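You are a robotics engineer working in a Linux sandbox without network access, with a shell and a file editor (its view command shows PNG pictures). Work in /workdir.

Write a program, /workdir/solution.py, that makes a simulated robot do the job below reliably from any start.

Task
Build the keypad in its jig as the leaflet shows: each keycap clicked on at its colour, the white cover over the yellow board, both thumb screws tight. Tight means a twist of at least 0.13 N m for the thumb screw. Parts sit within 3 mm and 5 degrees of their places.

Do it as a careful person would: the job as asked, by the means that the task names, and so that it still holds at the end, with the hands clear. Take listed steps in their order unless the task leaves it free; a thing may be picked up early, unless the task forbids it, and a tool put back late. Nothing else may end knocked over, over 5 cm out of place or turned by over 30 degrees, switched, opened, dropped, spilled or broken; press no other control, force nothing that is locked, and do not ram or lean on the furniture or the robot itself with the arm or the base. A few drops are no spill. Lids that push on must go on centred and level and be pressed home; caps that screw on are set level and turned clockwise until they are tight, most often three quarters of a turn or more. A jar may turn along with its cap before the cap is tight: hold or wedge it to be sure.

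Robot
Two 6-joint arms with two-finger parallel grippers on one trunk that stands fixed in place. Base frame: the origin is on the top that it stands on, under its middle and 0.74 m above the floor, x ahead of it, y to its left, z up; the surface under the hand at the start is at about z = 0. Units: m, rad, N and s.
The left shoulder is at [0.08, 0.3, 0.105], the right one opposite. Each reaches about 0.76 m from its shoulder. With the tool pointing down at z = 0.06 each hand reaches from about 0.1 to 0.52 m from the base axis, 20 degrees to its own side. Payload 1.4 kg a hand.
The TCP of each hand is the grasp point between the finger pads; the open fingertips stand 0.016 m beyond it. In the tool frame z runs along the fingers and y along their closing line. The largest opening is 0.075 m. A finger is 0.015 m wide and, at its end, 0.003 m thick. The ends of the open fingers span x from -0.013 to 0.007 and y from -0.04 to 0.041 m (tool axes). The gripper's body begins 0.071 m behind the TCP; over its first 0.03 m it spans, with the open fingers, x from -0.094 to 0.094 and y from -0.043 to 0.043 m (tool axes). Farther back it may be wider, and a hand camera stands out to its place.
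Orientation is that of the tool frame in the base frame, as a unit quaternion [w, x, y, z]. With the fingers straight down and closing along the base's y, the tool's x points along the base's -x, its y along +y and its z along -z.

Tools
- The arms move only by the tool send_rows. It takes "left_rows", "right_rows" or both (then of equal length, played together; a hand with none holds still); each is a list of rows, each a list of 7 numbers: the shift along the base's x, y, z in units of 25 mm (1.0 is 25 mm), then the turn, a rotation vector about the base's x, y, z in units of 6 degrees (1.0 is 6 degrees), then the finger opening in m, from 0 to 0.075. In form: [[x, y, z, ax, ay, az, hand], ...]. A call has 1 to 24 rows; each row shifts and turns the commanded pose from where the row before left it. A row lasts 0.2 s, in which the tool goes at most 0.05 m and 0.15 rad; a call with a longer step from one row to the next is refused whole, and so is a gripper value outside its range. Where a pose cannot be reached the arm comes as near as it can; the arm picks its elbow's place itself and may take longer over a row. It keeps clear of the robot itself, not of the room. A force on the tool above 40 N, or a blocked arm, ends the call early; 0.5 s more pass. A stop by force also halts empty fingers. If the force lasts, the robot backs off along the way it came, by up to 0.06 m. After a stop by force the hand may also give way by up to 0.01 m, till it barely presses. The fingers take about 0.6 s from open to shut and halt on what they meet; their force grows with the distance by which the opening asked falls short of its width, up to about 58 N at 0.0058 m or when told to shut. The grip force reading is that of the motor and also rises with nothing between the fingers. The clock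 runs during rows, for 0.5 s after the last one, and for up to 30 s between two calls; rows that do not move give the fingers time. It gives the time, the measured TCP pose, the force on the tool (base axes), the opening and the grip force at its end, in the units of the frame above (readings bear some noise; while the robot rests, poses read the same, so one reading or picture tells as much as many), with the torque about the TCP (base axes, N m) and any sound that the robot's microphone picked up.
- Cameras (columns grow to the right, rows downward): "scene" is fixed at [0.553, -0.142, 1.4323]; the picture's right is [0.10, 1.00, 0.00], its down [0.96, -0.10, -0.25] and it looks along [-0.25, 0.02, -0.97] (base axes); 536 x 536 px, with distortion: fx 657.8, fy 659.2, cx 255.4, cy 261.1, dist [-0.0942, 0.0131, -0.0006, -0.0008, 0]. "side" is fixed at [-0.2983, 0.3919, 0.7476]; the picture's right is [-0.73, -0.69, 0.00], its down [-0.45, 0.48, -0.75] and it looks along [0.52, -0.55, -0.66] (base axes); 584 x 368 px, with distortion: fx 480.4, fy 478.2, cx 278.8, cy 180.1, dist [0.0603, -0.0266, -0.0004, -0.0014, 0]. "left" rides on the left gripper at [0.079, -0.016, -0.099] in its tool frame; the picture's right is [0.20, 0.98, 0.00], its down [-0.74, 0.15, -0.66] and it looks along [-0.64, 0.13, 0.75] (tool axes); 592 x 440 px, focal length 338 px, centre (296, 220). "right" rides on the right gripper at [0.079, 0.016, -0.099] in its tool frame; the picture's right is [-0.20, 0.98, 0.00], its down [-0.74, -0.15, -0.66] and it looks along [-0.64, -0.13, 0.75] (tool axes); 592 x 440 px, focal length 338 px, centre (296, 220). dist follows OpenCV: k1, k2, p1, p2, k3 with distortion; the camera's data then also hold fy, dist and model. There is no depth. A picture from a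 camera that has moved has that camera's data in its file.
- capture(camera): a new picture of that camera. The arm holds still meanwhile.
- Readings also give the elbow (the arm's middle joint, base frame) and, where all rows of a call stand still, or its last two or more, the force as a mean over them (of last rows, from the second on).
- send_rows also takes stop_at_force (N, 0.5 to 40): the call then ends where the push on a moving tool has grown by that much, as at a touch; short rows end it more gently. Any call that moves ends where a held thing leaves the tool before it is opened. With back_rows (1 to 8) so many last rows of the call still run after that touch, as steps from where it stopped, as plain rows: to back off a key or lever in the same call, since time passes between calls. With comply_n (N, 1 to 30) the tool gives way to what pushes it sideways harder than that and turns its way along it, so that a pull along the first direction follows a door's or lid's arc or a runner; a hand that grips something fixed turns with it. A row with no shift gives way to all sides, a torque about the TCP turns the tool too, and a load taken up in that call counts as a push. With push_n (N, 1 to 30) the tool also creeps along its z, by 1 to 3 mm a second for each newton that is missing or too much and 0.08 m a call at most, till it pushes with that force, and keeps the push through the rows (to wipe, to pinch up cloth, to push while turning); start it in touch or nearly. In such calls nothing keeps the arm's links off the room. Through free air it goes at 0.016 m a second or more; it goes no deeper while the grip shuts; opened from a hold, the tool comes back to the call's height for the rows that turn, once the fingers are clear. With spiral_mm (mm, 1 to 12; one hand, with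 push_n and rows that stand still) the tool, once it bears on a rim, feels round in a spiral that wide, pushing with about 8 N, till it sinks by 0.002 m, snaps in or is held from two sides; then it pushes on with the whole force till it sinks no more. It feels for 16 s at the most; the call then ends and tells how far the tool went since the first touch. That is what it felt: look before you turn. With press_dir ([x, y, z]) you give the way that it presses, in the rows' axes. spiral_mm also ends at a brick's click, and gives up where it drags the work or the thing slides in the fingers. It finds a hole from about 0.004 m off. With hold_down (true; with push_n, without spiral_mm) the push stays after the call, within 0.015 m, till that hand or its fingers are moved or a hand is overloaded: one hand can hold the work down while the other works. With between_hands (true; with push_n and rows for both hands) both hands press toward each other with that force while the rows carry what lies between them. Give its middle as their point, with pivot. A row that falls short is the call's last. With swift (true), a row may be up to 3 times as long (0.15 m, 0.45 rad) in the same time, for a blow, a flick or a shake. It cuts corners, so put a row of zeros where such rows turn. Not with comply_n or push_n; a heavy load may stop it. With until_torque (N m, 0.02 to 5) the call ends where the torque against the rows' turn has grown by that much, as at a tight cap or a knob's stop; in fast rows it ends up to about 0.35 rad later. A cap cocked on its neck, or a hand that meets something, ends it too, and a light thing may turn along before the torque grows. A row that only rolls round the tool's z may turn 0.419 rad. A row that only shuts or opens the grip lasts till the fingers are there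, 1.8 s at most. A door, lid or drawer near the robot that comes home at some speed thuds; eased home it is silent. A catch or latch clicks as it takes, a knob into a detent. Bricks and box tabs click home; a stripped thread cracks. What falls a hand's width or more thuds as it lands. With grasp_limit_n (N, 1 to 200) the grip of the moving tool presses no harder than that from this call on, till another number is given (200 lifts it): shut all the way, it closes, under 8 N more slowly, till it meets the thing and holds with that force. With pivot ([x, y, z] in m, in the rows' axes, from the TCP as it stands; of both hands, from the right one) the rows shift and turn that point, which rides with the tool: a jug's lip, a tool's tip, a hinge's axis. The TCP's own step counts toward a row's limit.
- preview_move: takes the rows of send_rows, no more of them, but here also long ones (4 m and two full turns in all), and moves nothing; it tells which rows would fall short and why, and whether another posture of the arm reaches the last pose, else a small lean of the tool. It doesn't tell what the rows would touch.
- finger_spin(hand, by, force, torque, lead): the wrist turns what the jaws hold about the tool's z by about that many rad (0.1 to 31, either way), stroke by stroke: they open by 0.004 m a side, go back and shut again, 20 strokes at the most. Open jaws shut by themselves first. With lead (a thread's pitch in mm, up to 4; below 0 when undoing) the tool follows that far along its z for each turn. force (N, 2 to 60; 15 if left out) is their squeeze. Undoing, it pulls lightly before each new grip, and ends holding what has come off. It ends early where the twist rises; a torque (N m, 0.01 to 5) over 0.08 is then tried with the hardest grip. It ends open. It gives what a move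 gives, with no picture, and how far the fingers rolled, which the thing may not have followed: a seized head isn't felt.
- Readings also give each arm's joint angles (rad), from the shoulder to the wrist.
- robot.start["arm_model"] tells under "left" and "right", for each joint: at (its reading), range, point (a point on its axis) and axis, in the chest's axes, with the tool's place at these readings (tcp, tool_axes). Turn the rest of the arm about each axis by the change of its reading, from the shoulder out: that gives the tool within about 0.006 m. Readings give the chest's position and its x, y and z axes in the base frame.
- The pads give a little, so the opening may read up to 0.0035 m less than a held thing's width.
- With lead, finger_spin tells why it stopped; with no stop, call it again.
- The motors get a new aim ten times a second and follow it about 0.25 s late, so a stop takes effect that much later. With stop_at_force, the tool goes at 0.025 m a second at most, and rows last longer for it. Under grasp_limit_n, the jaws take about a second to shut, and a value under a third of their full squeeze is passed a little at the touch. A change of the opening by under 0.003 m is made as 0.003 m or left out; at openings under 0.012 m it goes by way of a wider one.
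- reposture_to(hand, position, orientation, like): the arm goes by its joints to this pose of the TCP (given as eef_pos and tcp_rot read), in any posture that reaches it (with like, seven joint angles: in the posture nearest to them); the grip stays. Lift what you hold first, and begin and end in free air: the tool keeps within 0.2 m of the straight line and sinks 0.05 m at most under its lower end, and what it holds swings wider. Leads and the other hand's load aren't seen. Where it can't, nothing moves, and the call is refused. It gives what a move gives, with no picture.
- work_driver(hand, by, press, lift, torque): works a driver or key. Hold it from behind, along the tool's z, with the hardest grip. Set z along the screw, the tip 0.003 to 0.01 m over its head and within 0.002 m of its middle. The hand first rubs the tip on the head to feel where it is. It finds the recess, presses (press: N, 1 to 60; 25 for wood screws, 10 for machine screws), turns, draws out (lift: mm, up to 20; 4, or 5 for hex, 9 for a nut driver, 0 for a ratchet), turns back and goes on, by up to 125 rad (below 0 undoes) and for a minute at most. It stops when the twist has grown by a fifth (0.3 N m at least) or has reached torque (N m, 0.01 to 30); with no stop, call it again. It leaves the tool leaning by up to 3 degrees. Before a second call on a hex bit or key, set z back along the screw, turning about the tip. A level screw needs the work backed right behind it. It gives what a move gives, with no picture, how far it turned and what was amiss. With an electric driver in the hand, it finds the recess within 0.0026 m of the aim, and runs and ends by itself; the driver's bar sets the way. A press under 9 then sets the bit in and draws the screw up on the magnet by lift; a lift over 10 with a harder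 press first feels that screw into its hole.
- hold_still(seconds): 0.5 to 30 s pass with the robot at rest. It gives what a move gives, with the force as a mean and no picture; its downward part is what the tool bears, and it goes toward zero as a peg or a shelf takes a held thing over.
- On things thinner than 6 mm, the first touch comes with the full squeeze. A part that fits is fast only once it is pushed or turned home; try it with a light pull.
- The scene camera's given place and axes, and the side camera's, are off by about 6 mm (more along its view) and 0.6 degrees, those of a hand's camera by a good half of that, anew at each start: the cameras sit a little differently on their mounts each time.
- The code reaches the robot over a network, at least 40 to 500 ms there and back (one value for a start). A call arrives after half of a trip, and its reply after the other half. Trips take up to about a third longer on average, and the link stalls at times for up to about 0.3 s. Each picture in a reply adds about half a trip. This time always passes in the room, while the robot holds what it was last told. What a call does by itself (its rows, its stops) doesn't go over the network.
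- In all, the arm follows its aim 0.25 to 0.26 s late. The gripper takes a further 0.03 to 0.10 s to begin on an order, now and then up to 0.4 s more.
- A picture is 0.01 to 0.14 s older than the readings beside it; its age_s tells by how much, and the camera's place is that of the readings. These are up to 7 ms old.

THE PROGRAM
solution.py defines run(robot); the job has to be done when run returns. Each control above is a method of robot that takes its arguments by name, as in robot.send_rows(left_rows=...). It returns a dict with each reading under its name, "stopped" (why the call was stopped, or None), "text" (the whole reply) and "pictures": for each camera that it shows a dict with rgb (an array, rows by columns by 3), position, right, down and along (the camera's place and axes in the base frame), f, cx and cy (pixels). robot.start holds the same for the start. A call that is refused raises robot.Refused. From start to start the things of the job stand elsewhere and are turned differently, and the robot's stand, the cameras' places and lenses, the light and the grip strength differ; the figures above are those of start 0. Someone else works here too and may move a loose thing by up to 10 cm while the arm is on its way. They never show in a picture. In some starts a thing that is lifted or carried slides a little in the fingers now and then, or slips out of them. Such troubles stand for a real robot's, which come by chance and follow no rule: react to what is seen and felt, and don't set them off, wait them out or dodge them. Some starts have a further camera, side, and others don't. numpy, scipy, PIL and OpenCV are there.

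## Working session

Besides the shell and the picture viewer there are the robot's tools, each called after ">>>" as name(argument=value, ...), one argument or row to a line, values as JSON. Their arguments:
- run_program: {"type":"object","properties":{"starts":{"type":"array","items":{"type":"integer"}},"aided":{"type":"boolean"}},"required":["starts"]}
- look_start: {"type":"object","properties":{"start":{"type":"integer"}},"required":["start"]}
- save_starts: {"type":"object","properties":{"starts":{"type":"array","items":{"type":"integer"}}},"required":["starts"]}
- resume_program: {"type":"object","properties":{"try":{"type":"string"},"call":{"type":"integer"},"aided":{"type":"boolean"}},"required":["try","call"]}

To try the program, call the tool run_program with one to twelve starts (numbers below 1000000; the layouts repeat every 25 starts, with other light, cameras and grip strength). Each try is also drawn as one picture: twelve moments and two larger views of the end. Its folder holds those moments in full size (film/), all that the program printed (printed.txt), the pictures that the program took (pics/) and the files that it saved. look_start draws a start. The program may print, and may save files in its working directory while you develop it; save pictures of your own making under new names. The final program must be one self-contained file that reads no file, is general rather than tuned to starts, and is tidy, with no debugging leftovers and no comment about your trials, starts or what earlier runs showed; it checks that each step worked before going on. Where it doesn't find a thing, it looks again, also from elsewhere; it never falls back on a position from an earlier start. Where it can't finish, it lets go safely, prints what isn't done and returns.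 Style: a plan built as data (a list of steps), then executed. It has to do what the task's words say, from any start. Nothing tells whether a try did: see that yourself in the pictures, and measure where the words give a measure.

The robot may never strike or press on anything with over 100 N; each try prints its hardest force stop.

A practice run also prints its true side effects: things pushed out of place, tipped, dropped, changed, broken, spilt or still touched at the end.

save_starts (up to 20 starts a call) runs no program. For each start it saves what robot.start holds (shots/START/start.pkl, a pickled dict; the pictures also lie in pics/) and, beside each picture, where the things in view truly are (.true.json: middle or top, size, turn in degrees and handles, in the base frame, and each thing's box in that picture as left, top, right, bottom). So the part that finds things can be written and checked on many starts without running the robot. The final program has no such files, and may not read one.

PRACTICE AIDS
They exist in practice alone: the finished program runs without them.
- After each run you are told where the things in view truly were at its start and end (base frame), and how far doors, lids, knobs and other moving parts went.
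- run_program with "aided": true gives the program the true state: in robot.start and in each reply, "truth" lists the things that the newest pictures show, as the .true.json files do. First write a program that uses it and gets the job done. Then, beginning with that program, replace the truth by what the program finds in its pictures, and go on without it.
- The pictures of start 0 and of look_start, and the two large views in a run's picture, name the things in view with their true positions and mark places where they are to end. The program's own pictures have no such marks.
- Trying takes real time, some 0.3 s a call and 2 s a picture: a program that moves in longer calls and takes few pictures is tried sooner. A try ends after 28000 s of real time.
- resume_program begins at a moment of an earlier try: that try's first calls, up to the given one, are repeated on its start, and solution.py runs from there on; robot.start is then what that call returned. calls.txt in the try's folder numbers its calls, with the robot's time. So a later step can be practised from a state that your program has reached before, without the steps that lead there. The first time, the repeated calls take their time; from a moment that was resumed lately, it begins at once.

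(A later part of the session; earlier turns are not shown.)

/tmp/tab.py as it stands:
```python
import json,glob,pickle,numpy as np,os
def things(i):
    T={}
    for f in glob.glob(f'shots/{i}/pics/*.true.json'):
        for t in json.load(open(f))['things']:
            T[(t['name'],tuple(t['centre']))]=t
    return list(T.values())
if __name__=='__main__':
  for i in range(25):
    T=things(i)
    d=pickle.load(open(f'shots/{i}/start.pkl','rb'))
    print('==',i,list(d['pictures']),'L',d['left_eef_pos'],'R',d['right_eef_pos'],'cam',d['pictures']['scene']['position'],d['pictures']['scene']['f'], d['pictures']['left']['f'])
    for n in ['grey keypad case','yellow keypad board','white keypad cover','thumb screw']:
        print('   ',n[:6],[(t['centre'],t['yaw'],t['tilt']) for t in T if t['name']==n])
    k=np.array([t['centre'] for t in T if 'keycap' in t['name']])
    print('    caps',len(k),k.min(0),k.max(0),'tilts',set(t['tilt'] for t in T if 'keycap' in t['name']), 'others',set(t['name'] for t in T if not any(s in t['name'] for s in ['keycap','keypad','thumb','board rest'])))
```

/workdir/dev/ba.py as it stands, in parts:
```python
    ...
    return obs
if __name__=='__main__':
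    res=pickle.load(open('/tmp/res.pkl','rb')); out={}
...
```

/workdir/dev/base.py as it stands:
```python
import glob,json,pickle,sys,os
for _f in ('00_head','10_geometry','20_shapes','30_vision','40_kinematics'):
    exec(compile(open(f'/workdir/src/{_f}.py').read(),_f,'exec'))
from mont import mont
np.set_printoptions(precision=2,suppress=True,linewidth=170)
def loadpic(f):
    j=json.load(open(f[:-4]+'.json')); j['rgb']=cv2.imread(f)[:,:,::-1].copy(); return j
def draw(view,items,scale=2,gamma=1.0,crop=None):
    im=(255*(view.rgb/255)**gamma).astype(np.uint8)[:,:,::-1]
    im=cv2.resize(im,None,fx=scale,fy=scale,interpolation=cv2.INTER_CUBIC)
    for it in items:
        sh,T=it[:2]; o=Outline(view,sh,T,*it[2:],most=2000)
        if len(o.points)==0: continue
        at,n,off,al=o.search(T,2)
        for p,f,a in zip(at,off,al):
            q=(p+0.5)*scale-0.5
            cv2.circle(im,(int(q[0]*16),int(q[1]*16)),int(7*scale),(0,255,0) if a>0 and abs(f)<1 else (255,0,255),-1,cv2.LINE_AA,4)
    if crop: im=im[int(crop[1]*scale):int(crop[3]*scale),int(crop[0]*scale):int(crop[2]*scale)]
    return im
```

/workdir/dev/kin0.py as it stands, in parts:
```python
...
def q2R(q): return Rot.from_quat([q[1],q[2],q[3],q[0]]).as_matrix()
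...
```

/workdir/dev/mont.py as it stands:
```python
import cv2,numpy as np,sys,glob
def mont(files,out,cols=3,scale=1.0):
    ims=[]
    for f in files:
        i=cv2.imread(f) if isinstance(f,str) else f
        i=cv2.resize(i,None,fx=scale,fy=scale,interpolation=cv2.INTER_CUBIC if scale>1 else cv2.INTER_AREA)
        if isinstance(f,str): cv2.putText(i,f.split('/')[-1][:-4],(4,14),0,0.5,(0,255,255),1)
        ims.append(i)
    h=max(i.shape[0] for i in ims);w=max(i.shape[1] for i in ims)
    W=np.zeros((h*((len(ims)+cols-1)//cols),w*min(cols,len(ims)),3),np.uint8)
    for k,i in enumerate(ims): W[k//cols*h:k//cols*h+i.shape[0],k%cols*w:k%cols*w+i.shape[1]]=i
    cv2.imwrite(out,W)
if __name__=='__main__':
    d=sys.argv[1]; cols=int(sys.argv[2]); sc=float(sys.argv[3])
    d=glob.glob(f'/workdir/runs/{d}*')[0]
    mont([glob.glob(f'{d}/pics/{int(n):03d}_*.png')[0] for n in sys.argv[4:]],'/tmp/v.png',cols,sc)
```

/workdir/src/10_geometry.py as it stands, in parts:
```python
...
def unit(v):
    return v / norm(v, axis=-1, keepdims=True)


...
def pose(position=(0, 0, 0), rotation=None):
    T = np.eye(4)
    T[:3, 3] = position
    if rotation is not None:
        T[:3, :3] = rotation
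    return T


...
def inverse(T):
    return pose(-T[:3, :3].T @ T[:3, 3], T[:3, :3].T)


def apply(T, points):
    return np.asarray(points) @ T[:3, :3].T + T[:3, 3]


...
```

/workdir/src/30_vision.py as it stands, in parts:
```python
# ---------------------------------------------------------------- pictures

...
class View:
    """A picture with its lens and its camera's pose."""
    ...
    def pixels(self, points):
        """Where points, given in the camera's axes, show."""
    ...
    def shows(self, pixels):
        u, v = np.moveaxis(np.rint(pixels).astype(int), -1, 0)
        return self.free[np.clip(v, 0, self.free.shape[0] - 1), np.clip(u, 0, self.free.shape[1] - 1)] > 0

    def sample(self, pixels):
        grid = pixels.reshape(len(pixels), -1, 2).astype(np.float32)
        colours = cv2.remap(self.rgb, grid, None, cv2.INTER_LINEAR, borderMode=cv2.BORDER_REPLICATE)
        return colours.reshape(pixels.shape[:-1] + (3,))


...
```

```bash
cd /workdir
cat > dev/ortho.py <<'E'
from base import *
def ortho(v,z=0,px=0.002,x0=-0.1,x1=0.7,y0=-0.7,y1=0.7):
    X,Y=np.meshgrid(np.arange(x1,x0,-px),np.arange(y1,y0,-px),indexing='ij')
    P=apply(inverse(v.T),np.stack([X,Y,X*0+z],-1)); uv=v.pixels(P)
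    im=v.sample(uv)*(v.shows(uv)&(P[...,2]>0))[...,None]
    return np.ascontiguousarray(im[:,:,::-1].astype(np.uint8))
if __name__=='__main__':
    ims=[]
    for i in map(int,sys.argv[1:]):
        st=pickle.load(open(f'/workdir/shots/{i}/start.pkl','rb')); im=ortho(View(st['pictures']['scene']),px=0.0027); cv2.putText(im,str(i),(5,20),0,0.7,(0,255,255),2); ims.append(im)
    mont(ims,'/tmp/v.png',3)
E
python3 dev/ortho.py 0 1 2 3 4 5 6 7 8 9 10 11 12 13 14
```

```text
(no output)
```

View /tmp/v.png

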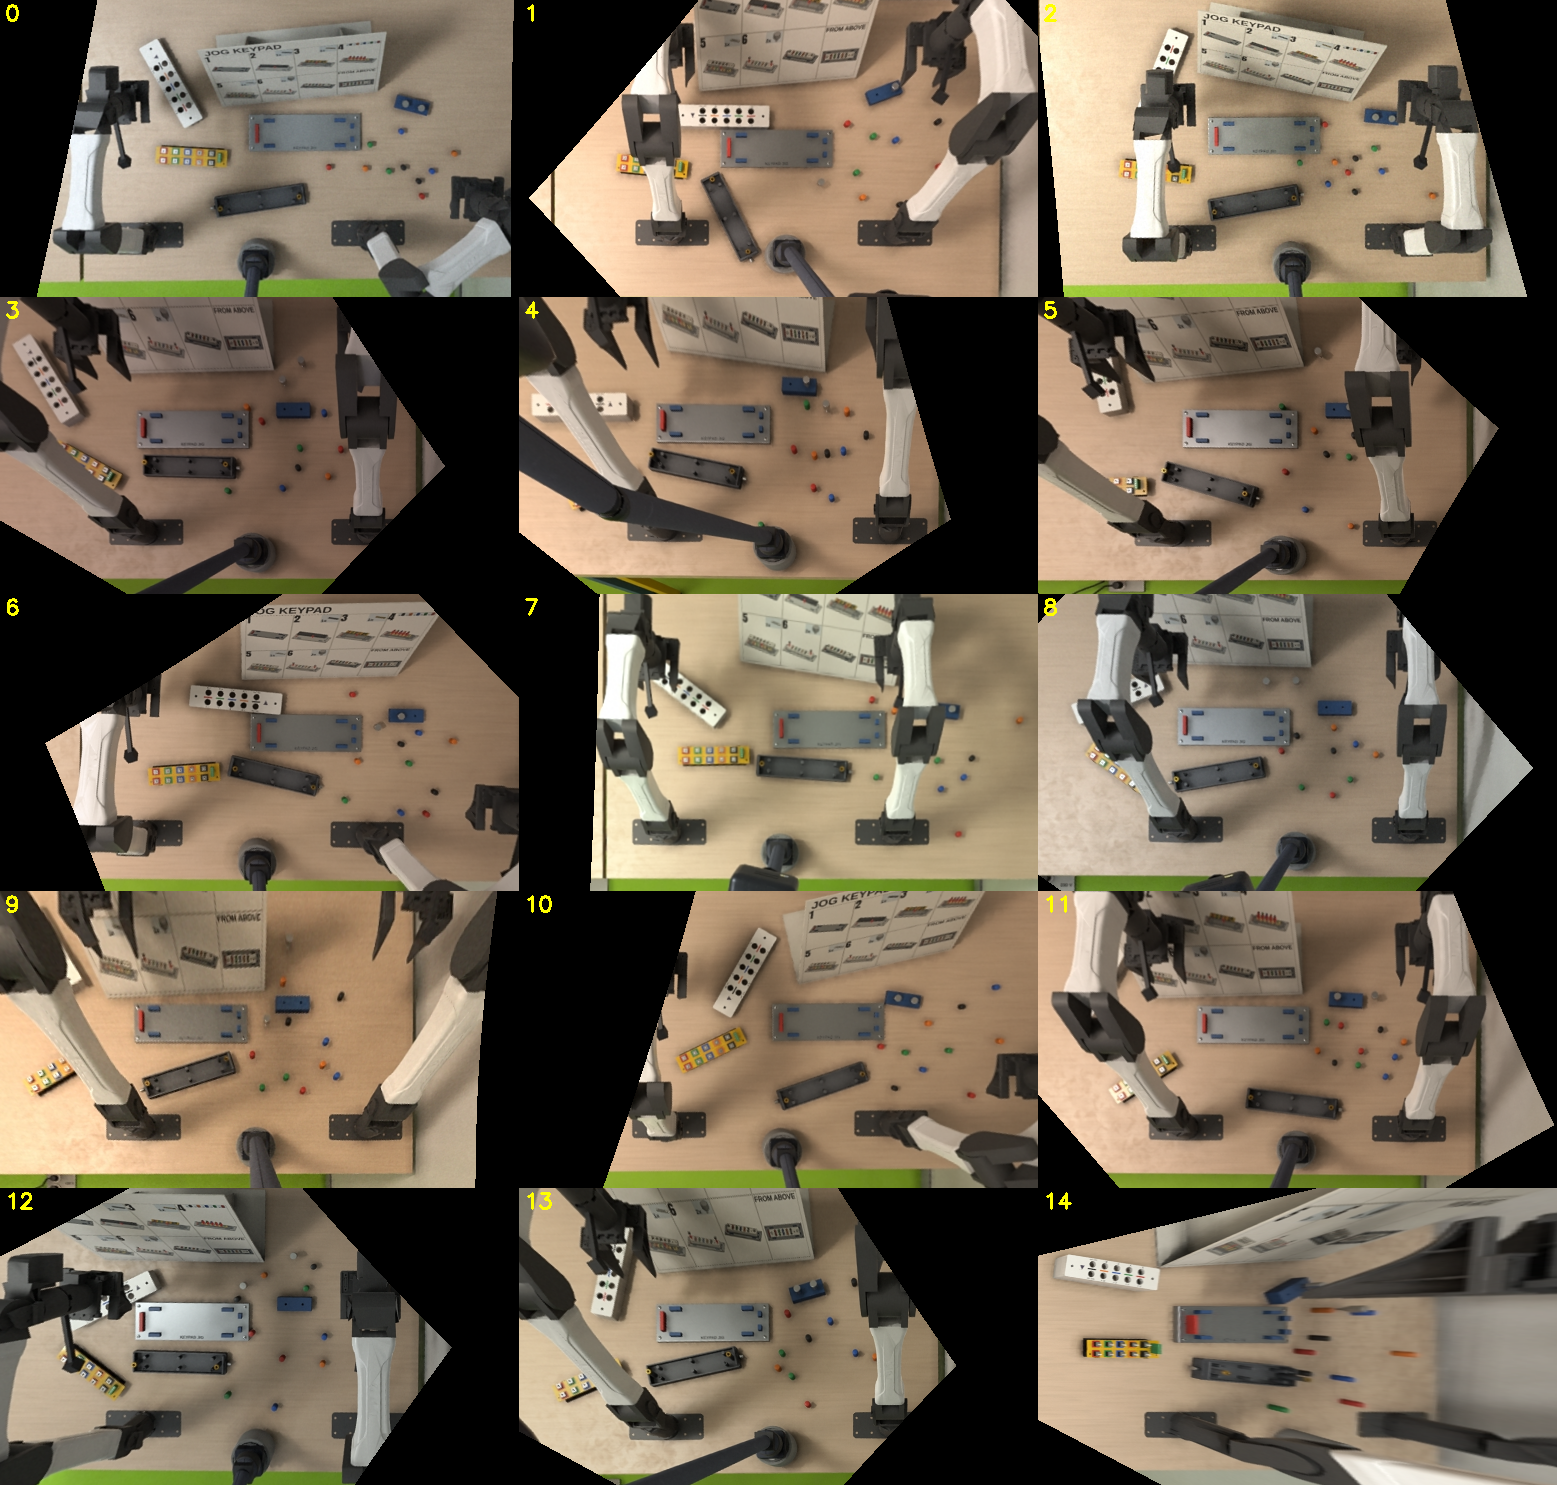

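```bash
cd /workdir && python3 dev/ortho.py 15 16 17 18 19 20 21 22 23 24 && python3 - <<'E'
import sys; sys.path.insert(0,'/tmp')
from tab import *
for i in range(25):
    T=things(i)
    g=lambda n:[(round(t['centre'][0]*1e3),round(t['centre'][1]*1e3),round(t['yaw'])) for t in T if n in t['name']]
    k=np.array([t['centre'] for t in T if 'keycap' in t['name'] or 'screw' in t['name']]); D=np.linalg.norm(k[:,None,:2]-k[None,:,:2],axis=2)+np.eye(len(k))
    print(i,'case',*g('case'),'board',*g('keypad board'),'cover',*g('cover'),'scr',*[tuple(round(c*1e3) for c in t['centre']) for t in T if 'thumb' in t['name']],len(k),'dmin',round(D.min()*1e3),{t['centre'][2] for t in T if 'keycap' in t['name']})
print({t['name'] for i in range(25) for t in things(i)})
E
```

```text
0 case (152, -3, 98) board (274, 174, -94) cover (471, 225, 29) scr (412, -399, 17) (401, -441, 17) 12 dmin 40 {0.008}
1 case (96, 142, -154) board (237, 353, -96) cover (366, 164, 89) scr (191, -95, 13) (440, -285, 17) 12 dmin 22 {0.008}
2 case (158, 92, -81) board (242, 360, -96) cover (499, 341, 158) scr (386, -223, 17) (382, -267, 17) 13 dmin 22 {0.008}
3 case (234, 172, -92) board (237, 449, -119) cover (461, 549, 32) scr (509, -124, 13) (458, -76, 13) 12 dmin 53 {0.008}
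4 case (214, 207, -101) board (159, 456, -65) cover (367, 508, -89) scr (376, -130, 13) (433, -79, 17) 13 dmin 22 {0.008}
5 case (186, 192, -106) board (179, 452, -88) cover (491, 464, 12) scr (531, -89, 13) (385, -172, 17) 13 dmin 22 {0.008}
6 case (218, -49, -103) board (222, 197, -85) cover (423, 61, -95) scr (385, -378, 17) (354, -318, 13) 12 dmin 56 {0.008}
7 case (229, -64, -94) board (263, 179, -89) cover (433, 257, 52) scr (387, -411, 17) (382, -455, 17) 13 dmin 22 {0.008}
8 case (206, 216, 100) board (219, 473, -125) cover (406, 473, -67) scr (450, 80, 13) (452, 1, 13) 12 dmin 52 {0.008}
9 case (194, 182, 107) board (207, 515, -59) cover (526, 533, -149) scr (336, -31, 13) (542, -90, 13) 12 dmin 48 {0.008}
10 case (161, -107, 109) board (262, 185, -65) cover (467, 94, 150) scr (397, -308, 17) (390, -352, 17) 12 dmin 45 {0.008}
11 case (124, 8, -97) board (191, 410, -56) cover (439, 526, -27) scr (404, -105, 17) (410, -203, 13) 12 dmin 38 {0.008}
12 case (227, 194, -91) board (202, 430, -126) cover (391, 376, -63) scr (434, 31, 13) (512, -99, 13) 12 dmin 43 {0.008}
13 case (219, 215, -78) board (182, 496, -67) cover (468, 428, -12) scr (409, -61, 17) (421, -104, 17) 13 dmin 22 {0.008}
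14 case (207, 153, 85) board (270, 486, -90) cover (469, 529, 82) scr (379, -129, 13) (438, -3, 17) 12 dmin 41 {0.008}
15 case (114, 80, 100) board (281, 322, -117) cover (408, 397, -88) scr (474, -49, 17) (462, -92, 17) 12 dmin 45 {0.008}
16 case (256, 95, 93) board (-94, -132, 80) cover (-343, 69, 40) scr (224, 418, 17) (240, 459, 17) 13 dmin 22 {0.008}
17 case (102, 150, -17) board (209, 406, -57) cover (425, 437, 140) scr (194, -34, 13) (344, -201, 17) 13 dmin 22 {0.008}
18 case (176, -106, -54) board (222, 172, -52) cover (470, 161, -97) scr (265, -356, 13) (370, -483, 13) 12 dmin 45 {0.008}
19 case (188, 198, -88) board (219, 502, -102) cover (396, 574, -115) scr (407, -58, 17) (472, -14, 13) 12 dmin 57 {0.008}
20 case (166, 139, -92) board (171, 484, -102) cover (462, 573, -73) scr (418, 10, 13) (510, -162, 13) 12 dmin 41 {0.008}
21 case (206, 117, 102) board (234, 484, -95) cover (450, 583, -144) scr (442, -98, 17) (451, -141, 17) 12 dmin 44 {0.008}
22 case (245, 137, -89) board (216, 402, -85) cover (472, 524, 176) scr (509, -85, 13) (404, -13, 13) 12 dmin 60 {0.008}
23 case (192, 177, 97) board (229, 493, -100) cover (509, 482, -59) scr (380, -23, 17) (396, -139, 13) 12 dmin 36 {0.008}
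24 case (214, 161, -100) board (149, 461, -71) cover (480, 465, 84) scr (426, -101, 17) (411, -142, 17) 13 dmin 21 {0.008}
{'red keycap', 'white keypad cover', 'blue keycap', 'board rest', 'screw block', 'orange keycap', 'grey keypad case', 'thumb screw', 'black keycap', 'yellow keypad board', 'green keycap', 'leaflet'}
```

View /tmp/v.png

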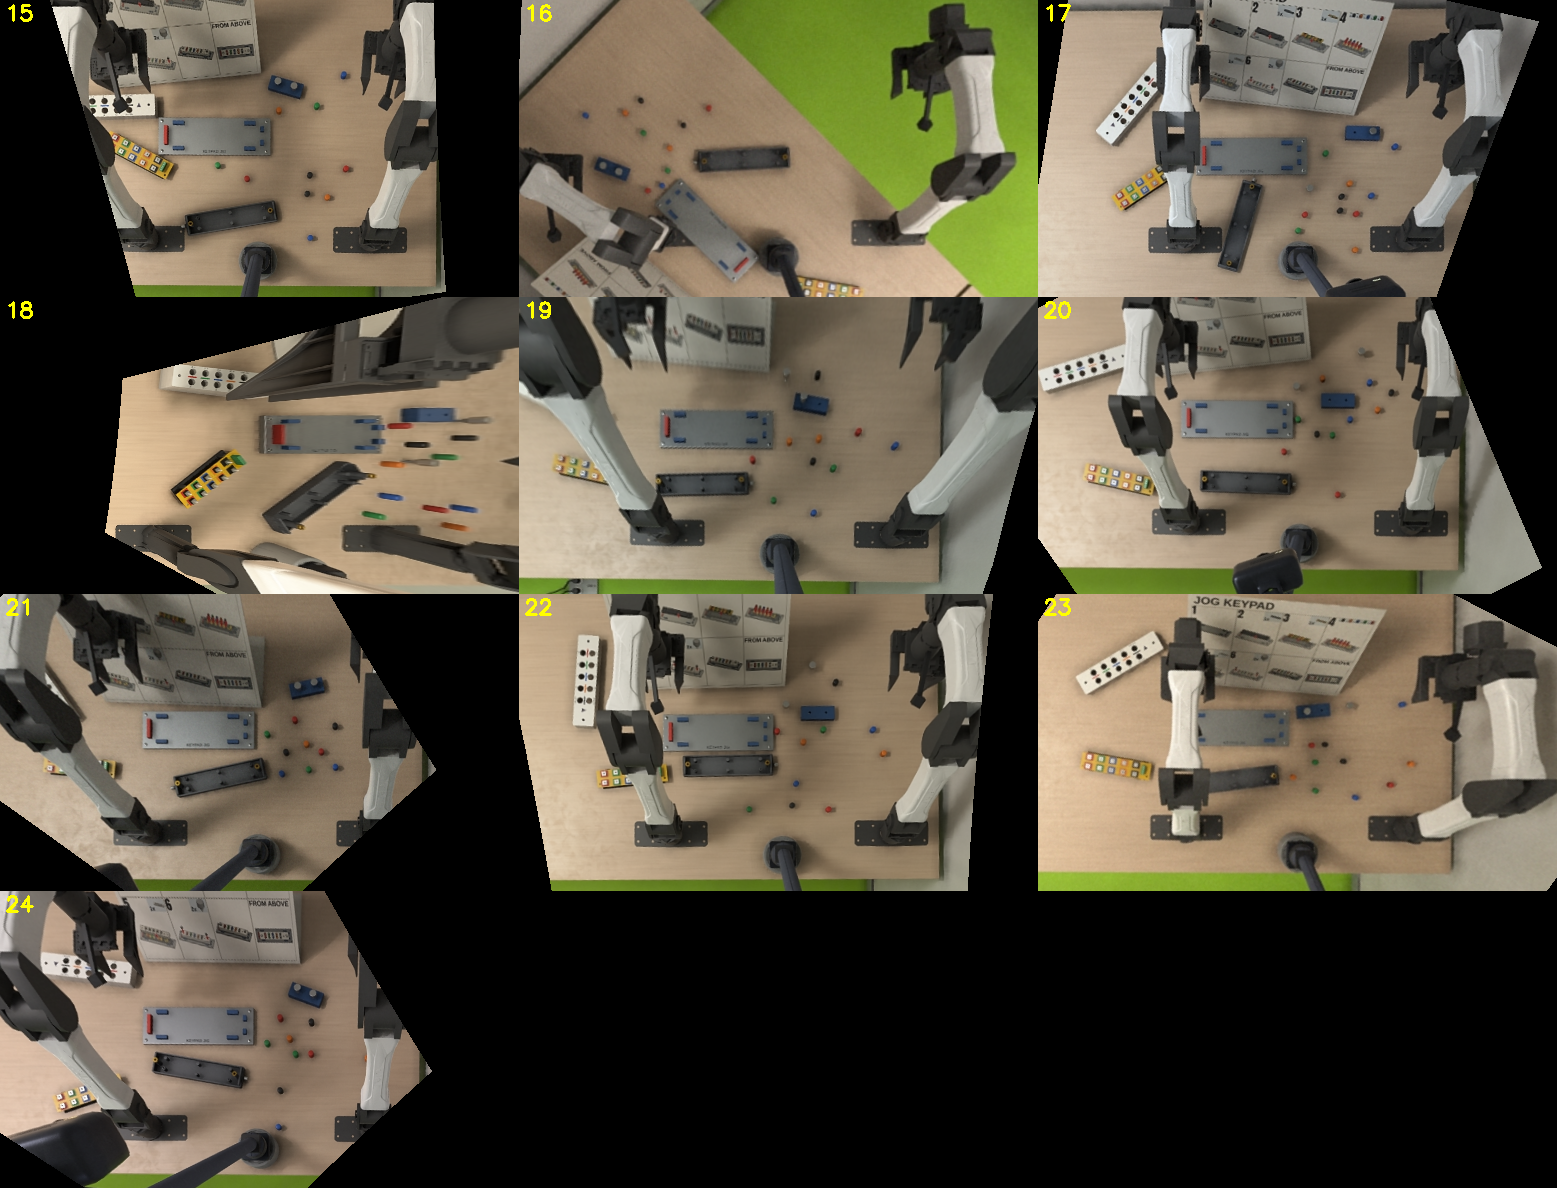

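```bash
cd /workdir && ls runs/006_start0/pics/*.png | head -12 && python3 dev/mont.py 006 2 1.35 3 11 13 19
```

```text
runs/006_start0/pics/000_left.png
runs/006_start0/pics/000_right.png
runs/006_start0/pics/000_scene.png
runs/006_start0/pics/000_side.png
runs/006_start0/pics/003_left.png
runs/006_start0/pics/006_left.png
runs/006_start0/pics/008_left.png
runs/006_start0/pics/011_left.png
runs/006_start0/pics/013_left.png
runs/006_start0/pics/015_left.png
runs/006_start0/pics/019_left.png
runs/006_start0/pics/023_left.png
```

View /tmp/v.png

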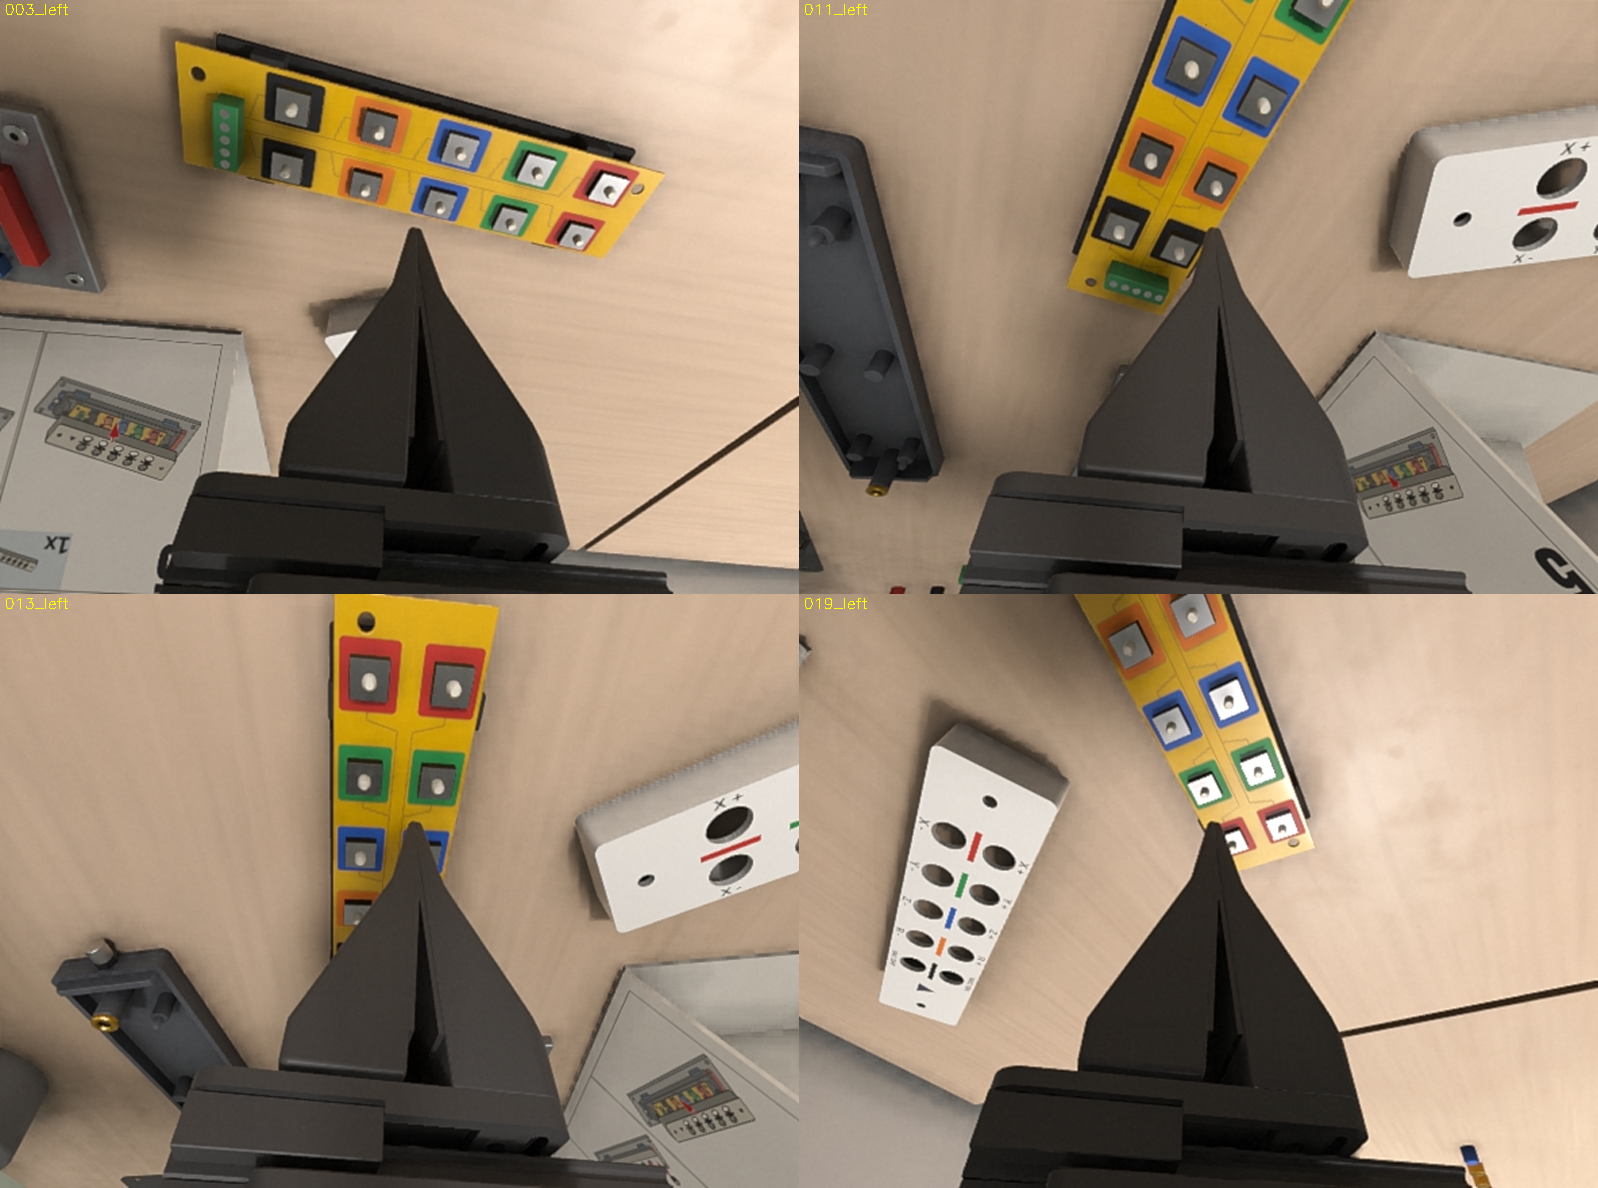

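```bash
cd /workdir && ls start0 start0/pics && python3 - <<'E'
import json,glob
t=json.load(open(glob.glob('shots/0/pics/*scene.true.json')[0])); print([k for k in t]); print(t['things'][-4:])
import sys; sys.path.insert(0,'/tmp')
from tab import *
for i in range(25): print(i,[(x['centre'],x['size'],x['yaw']) for x in things(i) if x['name']=='leaflet'])
E
```

```text
start0:
pics

start0/pics:
000_left.json
000_left.png
000_right.json
000_right.png
000_scene.json
000_scene.png
000_side.json
000_side.png
['time_s', 'things']
[{'name': 'black keycap', 'centre': [0.201, -0.437, 0.008], 'size': [0.015, 0.015, 0.016], 'yaw': 121.0, 'tilt': 0, 'foot_top_z': [0.0, 0.016], 'box': [108, 284, 117, 292]}, {'name': 'thumb screw', 'centre': [0.412, -0.399, 0.017], 'size': [0.018, 0.018, 0.026], 'yaw': -105.0, 'tilt': 0, 'foot_top_z': [0.004, 0.03], 'box': [129, 376, 138, 385]}, {'name': 'thumb screw', 'centre': [0.401, -0.441, 0.017], 'size': [0.018, 0.018, 0.026], 'yaw': -105.0, 'tilt': 0, 'foot_top_z': [0.004, 0.03], 'box': [109, 373, 118, 382]}, {'name': 'board rest', 'centre': [0.274, 0.174, 0.007], 'size': [0.17, 0.05, 0.013], 'yaw': -94.0, 'tilt': 0, 'foot_top_z': [0.0, 0.013], 'box': [350, 278, 426, 304]}]
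0 []
1 []
2 []
3 [([0.586, 0.165, 0.133], [0.42, 0.193, 0.265], -89.0)]
4 []
5 []
6 []
7 []
8 [([0.595, 0.172, 0.133], [0.42, 0.193, 0.265], -91.0)]
9 [([0.509, 0.188, 0.133], [0.42, 0.193, 0.265], -87.0)]
10 []
11 [([0.507, 0.202, 0.133], [0.42, 0.193, 0.265], -88.0)]
12 [([0.59, 0.192, 0.133], [0.42, 0.193, 0.265], -90.0)]
13 []
14 [([0.597, 0.16, 0.133], [0.42, 0.193, 0.265], -87.0)]
15 []
16 []
17 []
18 []
19 [([0.603, 0.233, 0.133], [0.42, 0.193, 0.265], -95.0)]
20 [([0.567, 0.192, 0.133], [0.42, 0.193, 0.265], -83.0)]
21 [([0.5, 0.207, 0.133], [0.42, 0.193, 0.265], -92.0)]
22 [([0.553, 0.2, 0.133], [0.42, 0.193, 0.265], -89.0)]
23 [([0.538, 0.089, 0.133], [0.42, 0.193, 0.265], -95.0)]
24 []
```

View /workdir/start0/pics/000_side.png

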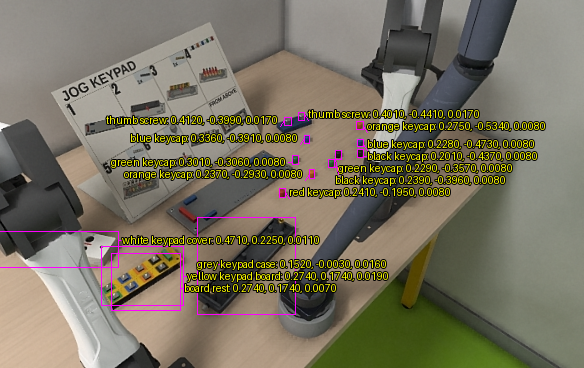

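```bash
cd /workdir && cat > /tmp/t10.py <<'E'
import sys; sys.path.insert(0,'/workdir/dev')
from base import *
from kin0 import q2R
import itertools
cand=[]
for i in range(25):
    st=pickle.load(open(f'shots/{i}/start.pkl','rb'))
    for c in('scene','side'):
        v=View(st['pictures'][c])
        for h in('left','right'):
            T=inverse(v.T)@pose(st[h+'_eef_pos'],q2R(st[h+'_tcp_rot'])); P=apply(T,[(0,0,0.02),(0,0,-0.2),(.1,0,-.1),(-.1,0,-.1),(0,.08,-.1),(0,-.08,-.1)])
            if v.shows(v.pixels(P)).all() and (P[:,2]>0).all():
                d=unit(T[:3,:3].T@P[2:4].mean(0)); cand.append((i,c,h,d.round(2),v.focal[0]/P[:,2].mean(),v,T))
cand.sort(key=lambda c:-c[4]*(1.2-abs(c[3][2])))
for c in cand[:14]: print(c[:5])
ims=[]
B=[((-94,94),(-43,43),(-101,-71),(0,0,255)),((-75,10),(-70,70),(-101,-60),(0,255,0))]
for c in [cand[k] for k in map(int,sys.argv[1:])]:
    v,T=c[5:]; m=v.pixels(apply(T,[0,0,-0.09])); s=2600/c[4]; A=np.array([[s,0,260-m[0]*s],[0,s,260-m[1]*s]]); s=s
    A=np.array([[s*.7,0,260-m[0]*s*.7],[0,s*.7,260-m[1]*s*.7]])
    im=cv2.warpAffine((255*(v.rgb/255)**0.6).astype(np.uint8)[:,:,::-1].copy(),A,(520,520),flags=cv2.INTER_CUBIC)
    px=lambda p:tuple((A@np.r_[v.pixels(apply(T,np.array(p)*MM)),1]).astype(int).tolist())
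    for b in B:
        C=list(itertools.product(*b[:3]))
        for p,q in itertools.combinations(C,2):
            if sum(x!=y for x,y in zip(p,q))==1: cv2.line(im,px(p),px(q),b[3],1,cv2.LINE_AA)
    for p in((0,38,16),(0,-38,16),(79,16*SIDES[c[2]]*-1,-99),(-44,0,-166)): cv2.circle(im,px(p),3,(0,255,255),-1)
    ims.append(im)
mont(ims,'/tmp/v.png',3)
E
python3 /tmp/t10.py 0 1 2 3 4 5
```

```text
(14, 'scene', 'left', array([-0.03, -0.99,  0.16]), np.float64(796.7292007864237))
(12, 'side', 'left', array([-0.67, -0.72,  0.19]), np.float64(621.3374068839779))
(18, 'scene', 'right', array([ 0.12, -0.99,  0.09]), np.float64(488.01668202905626))
(14, 'scene', 'right', array([-0.03, -1.  ,  0.08]), np.float64(476.7383810079629))
(23, 'side', 'left', array([-0.77, -0.56,  0.31]), np.float64(490.7611329436412))
(12, 'side', 'right', array([-0.43, -0.9 ,  0.11]), np.float64(384.7473182968256))
(11, 'side', 'left', array([-0.79, -0.41,  0.45]), np.float64(523.1322869779387))
(1, 'side', 'left', array([-0.78, -0.35,  0.52]), np.float64(546.2877212622734))
(9, 'scene', 'right', array([-0.71, -0.45,  0.55]), np.float64(533.5691182692248))
(23, 'side', 'right', array([-0.54, -0.82,  0.2 ]), np.float64(342.9258048619213))
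(0, 'side', 'right', array([-0.41, -0.8 ,  0.44]), np.float64(441.8776643016036))
(3, 'scene', 'left', array([-0.5 ,  0.58,  0.65]), np.float64(604.9564210886673))
(13, 'scene', 'left', array([-0.52,  0.57,  0.64]), np.float64(582.3776067326946))
(1, 'side', 'right', array([-0.58, -0.73,  0.37]), np.float64(381.1341396065899))
```

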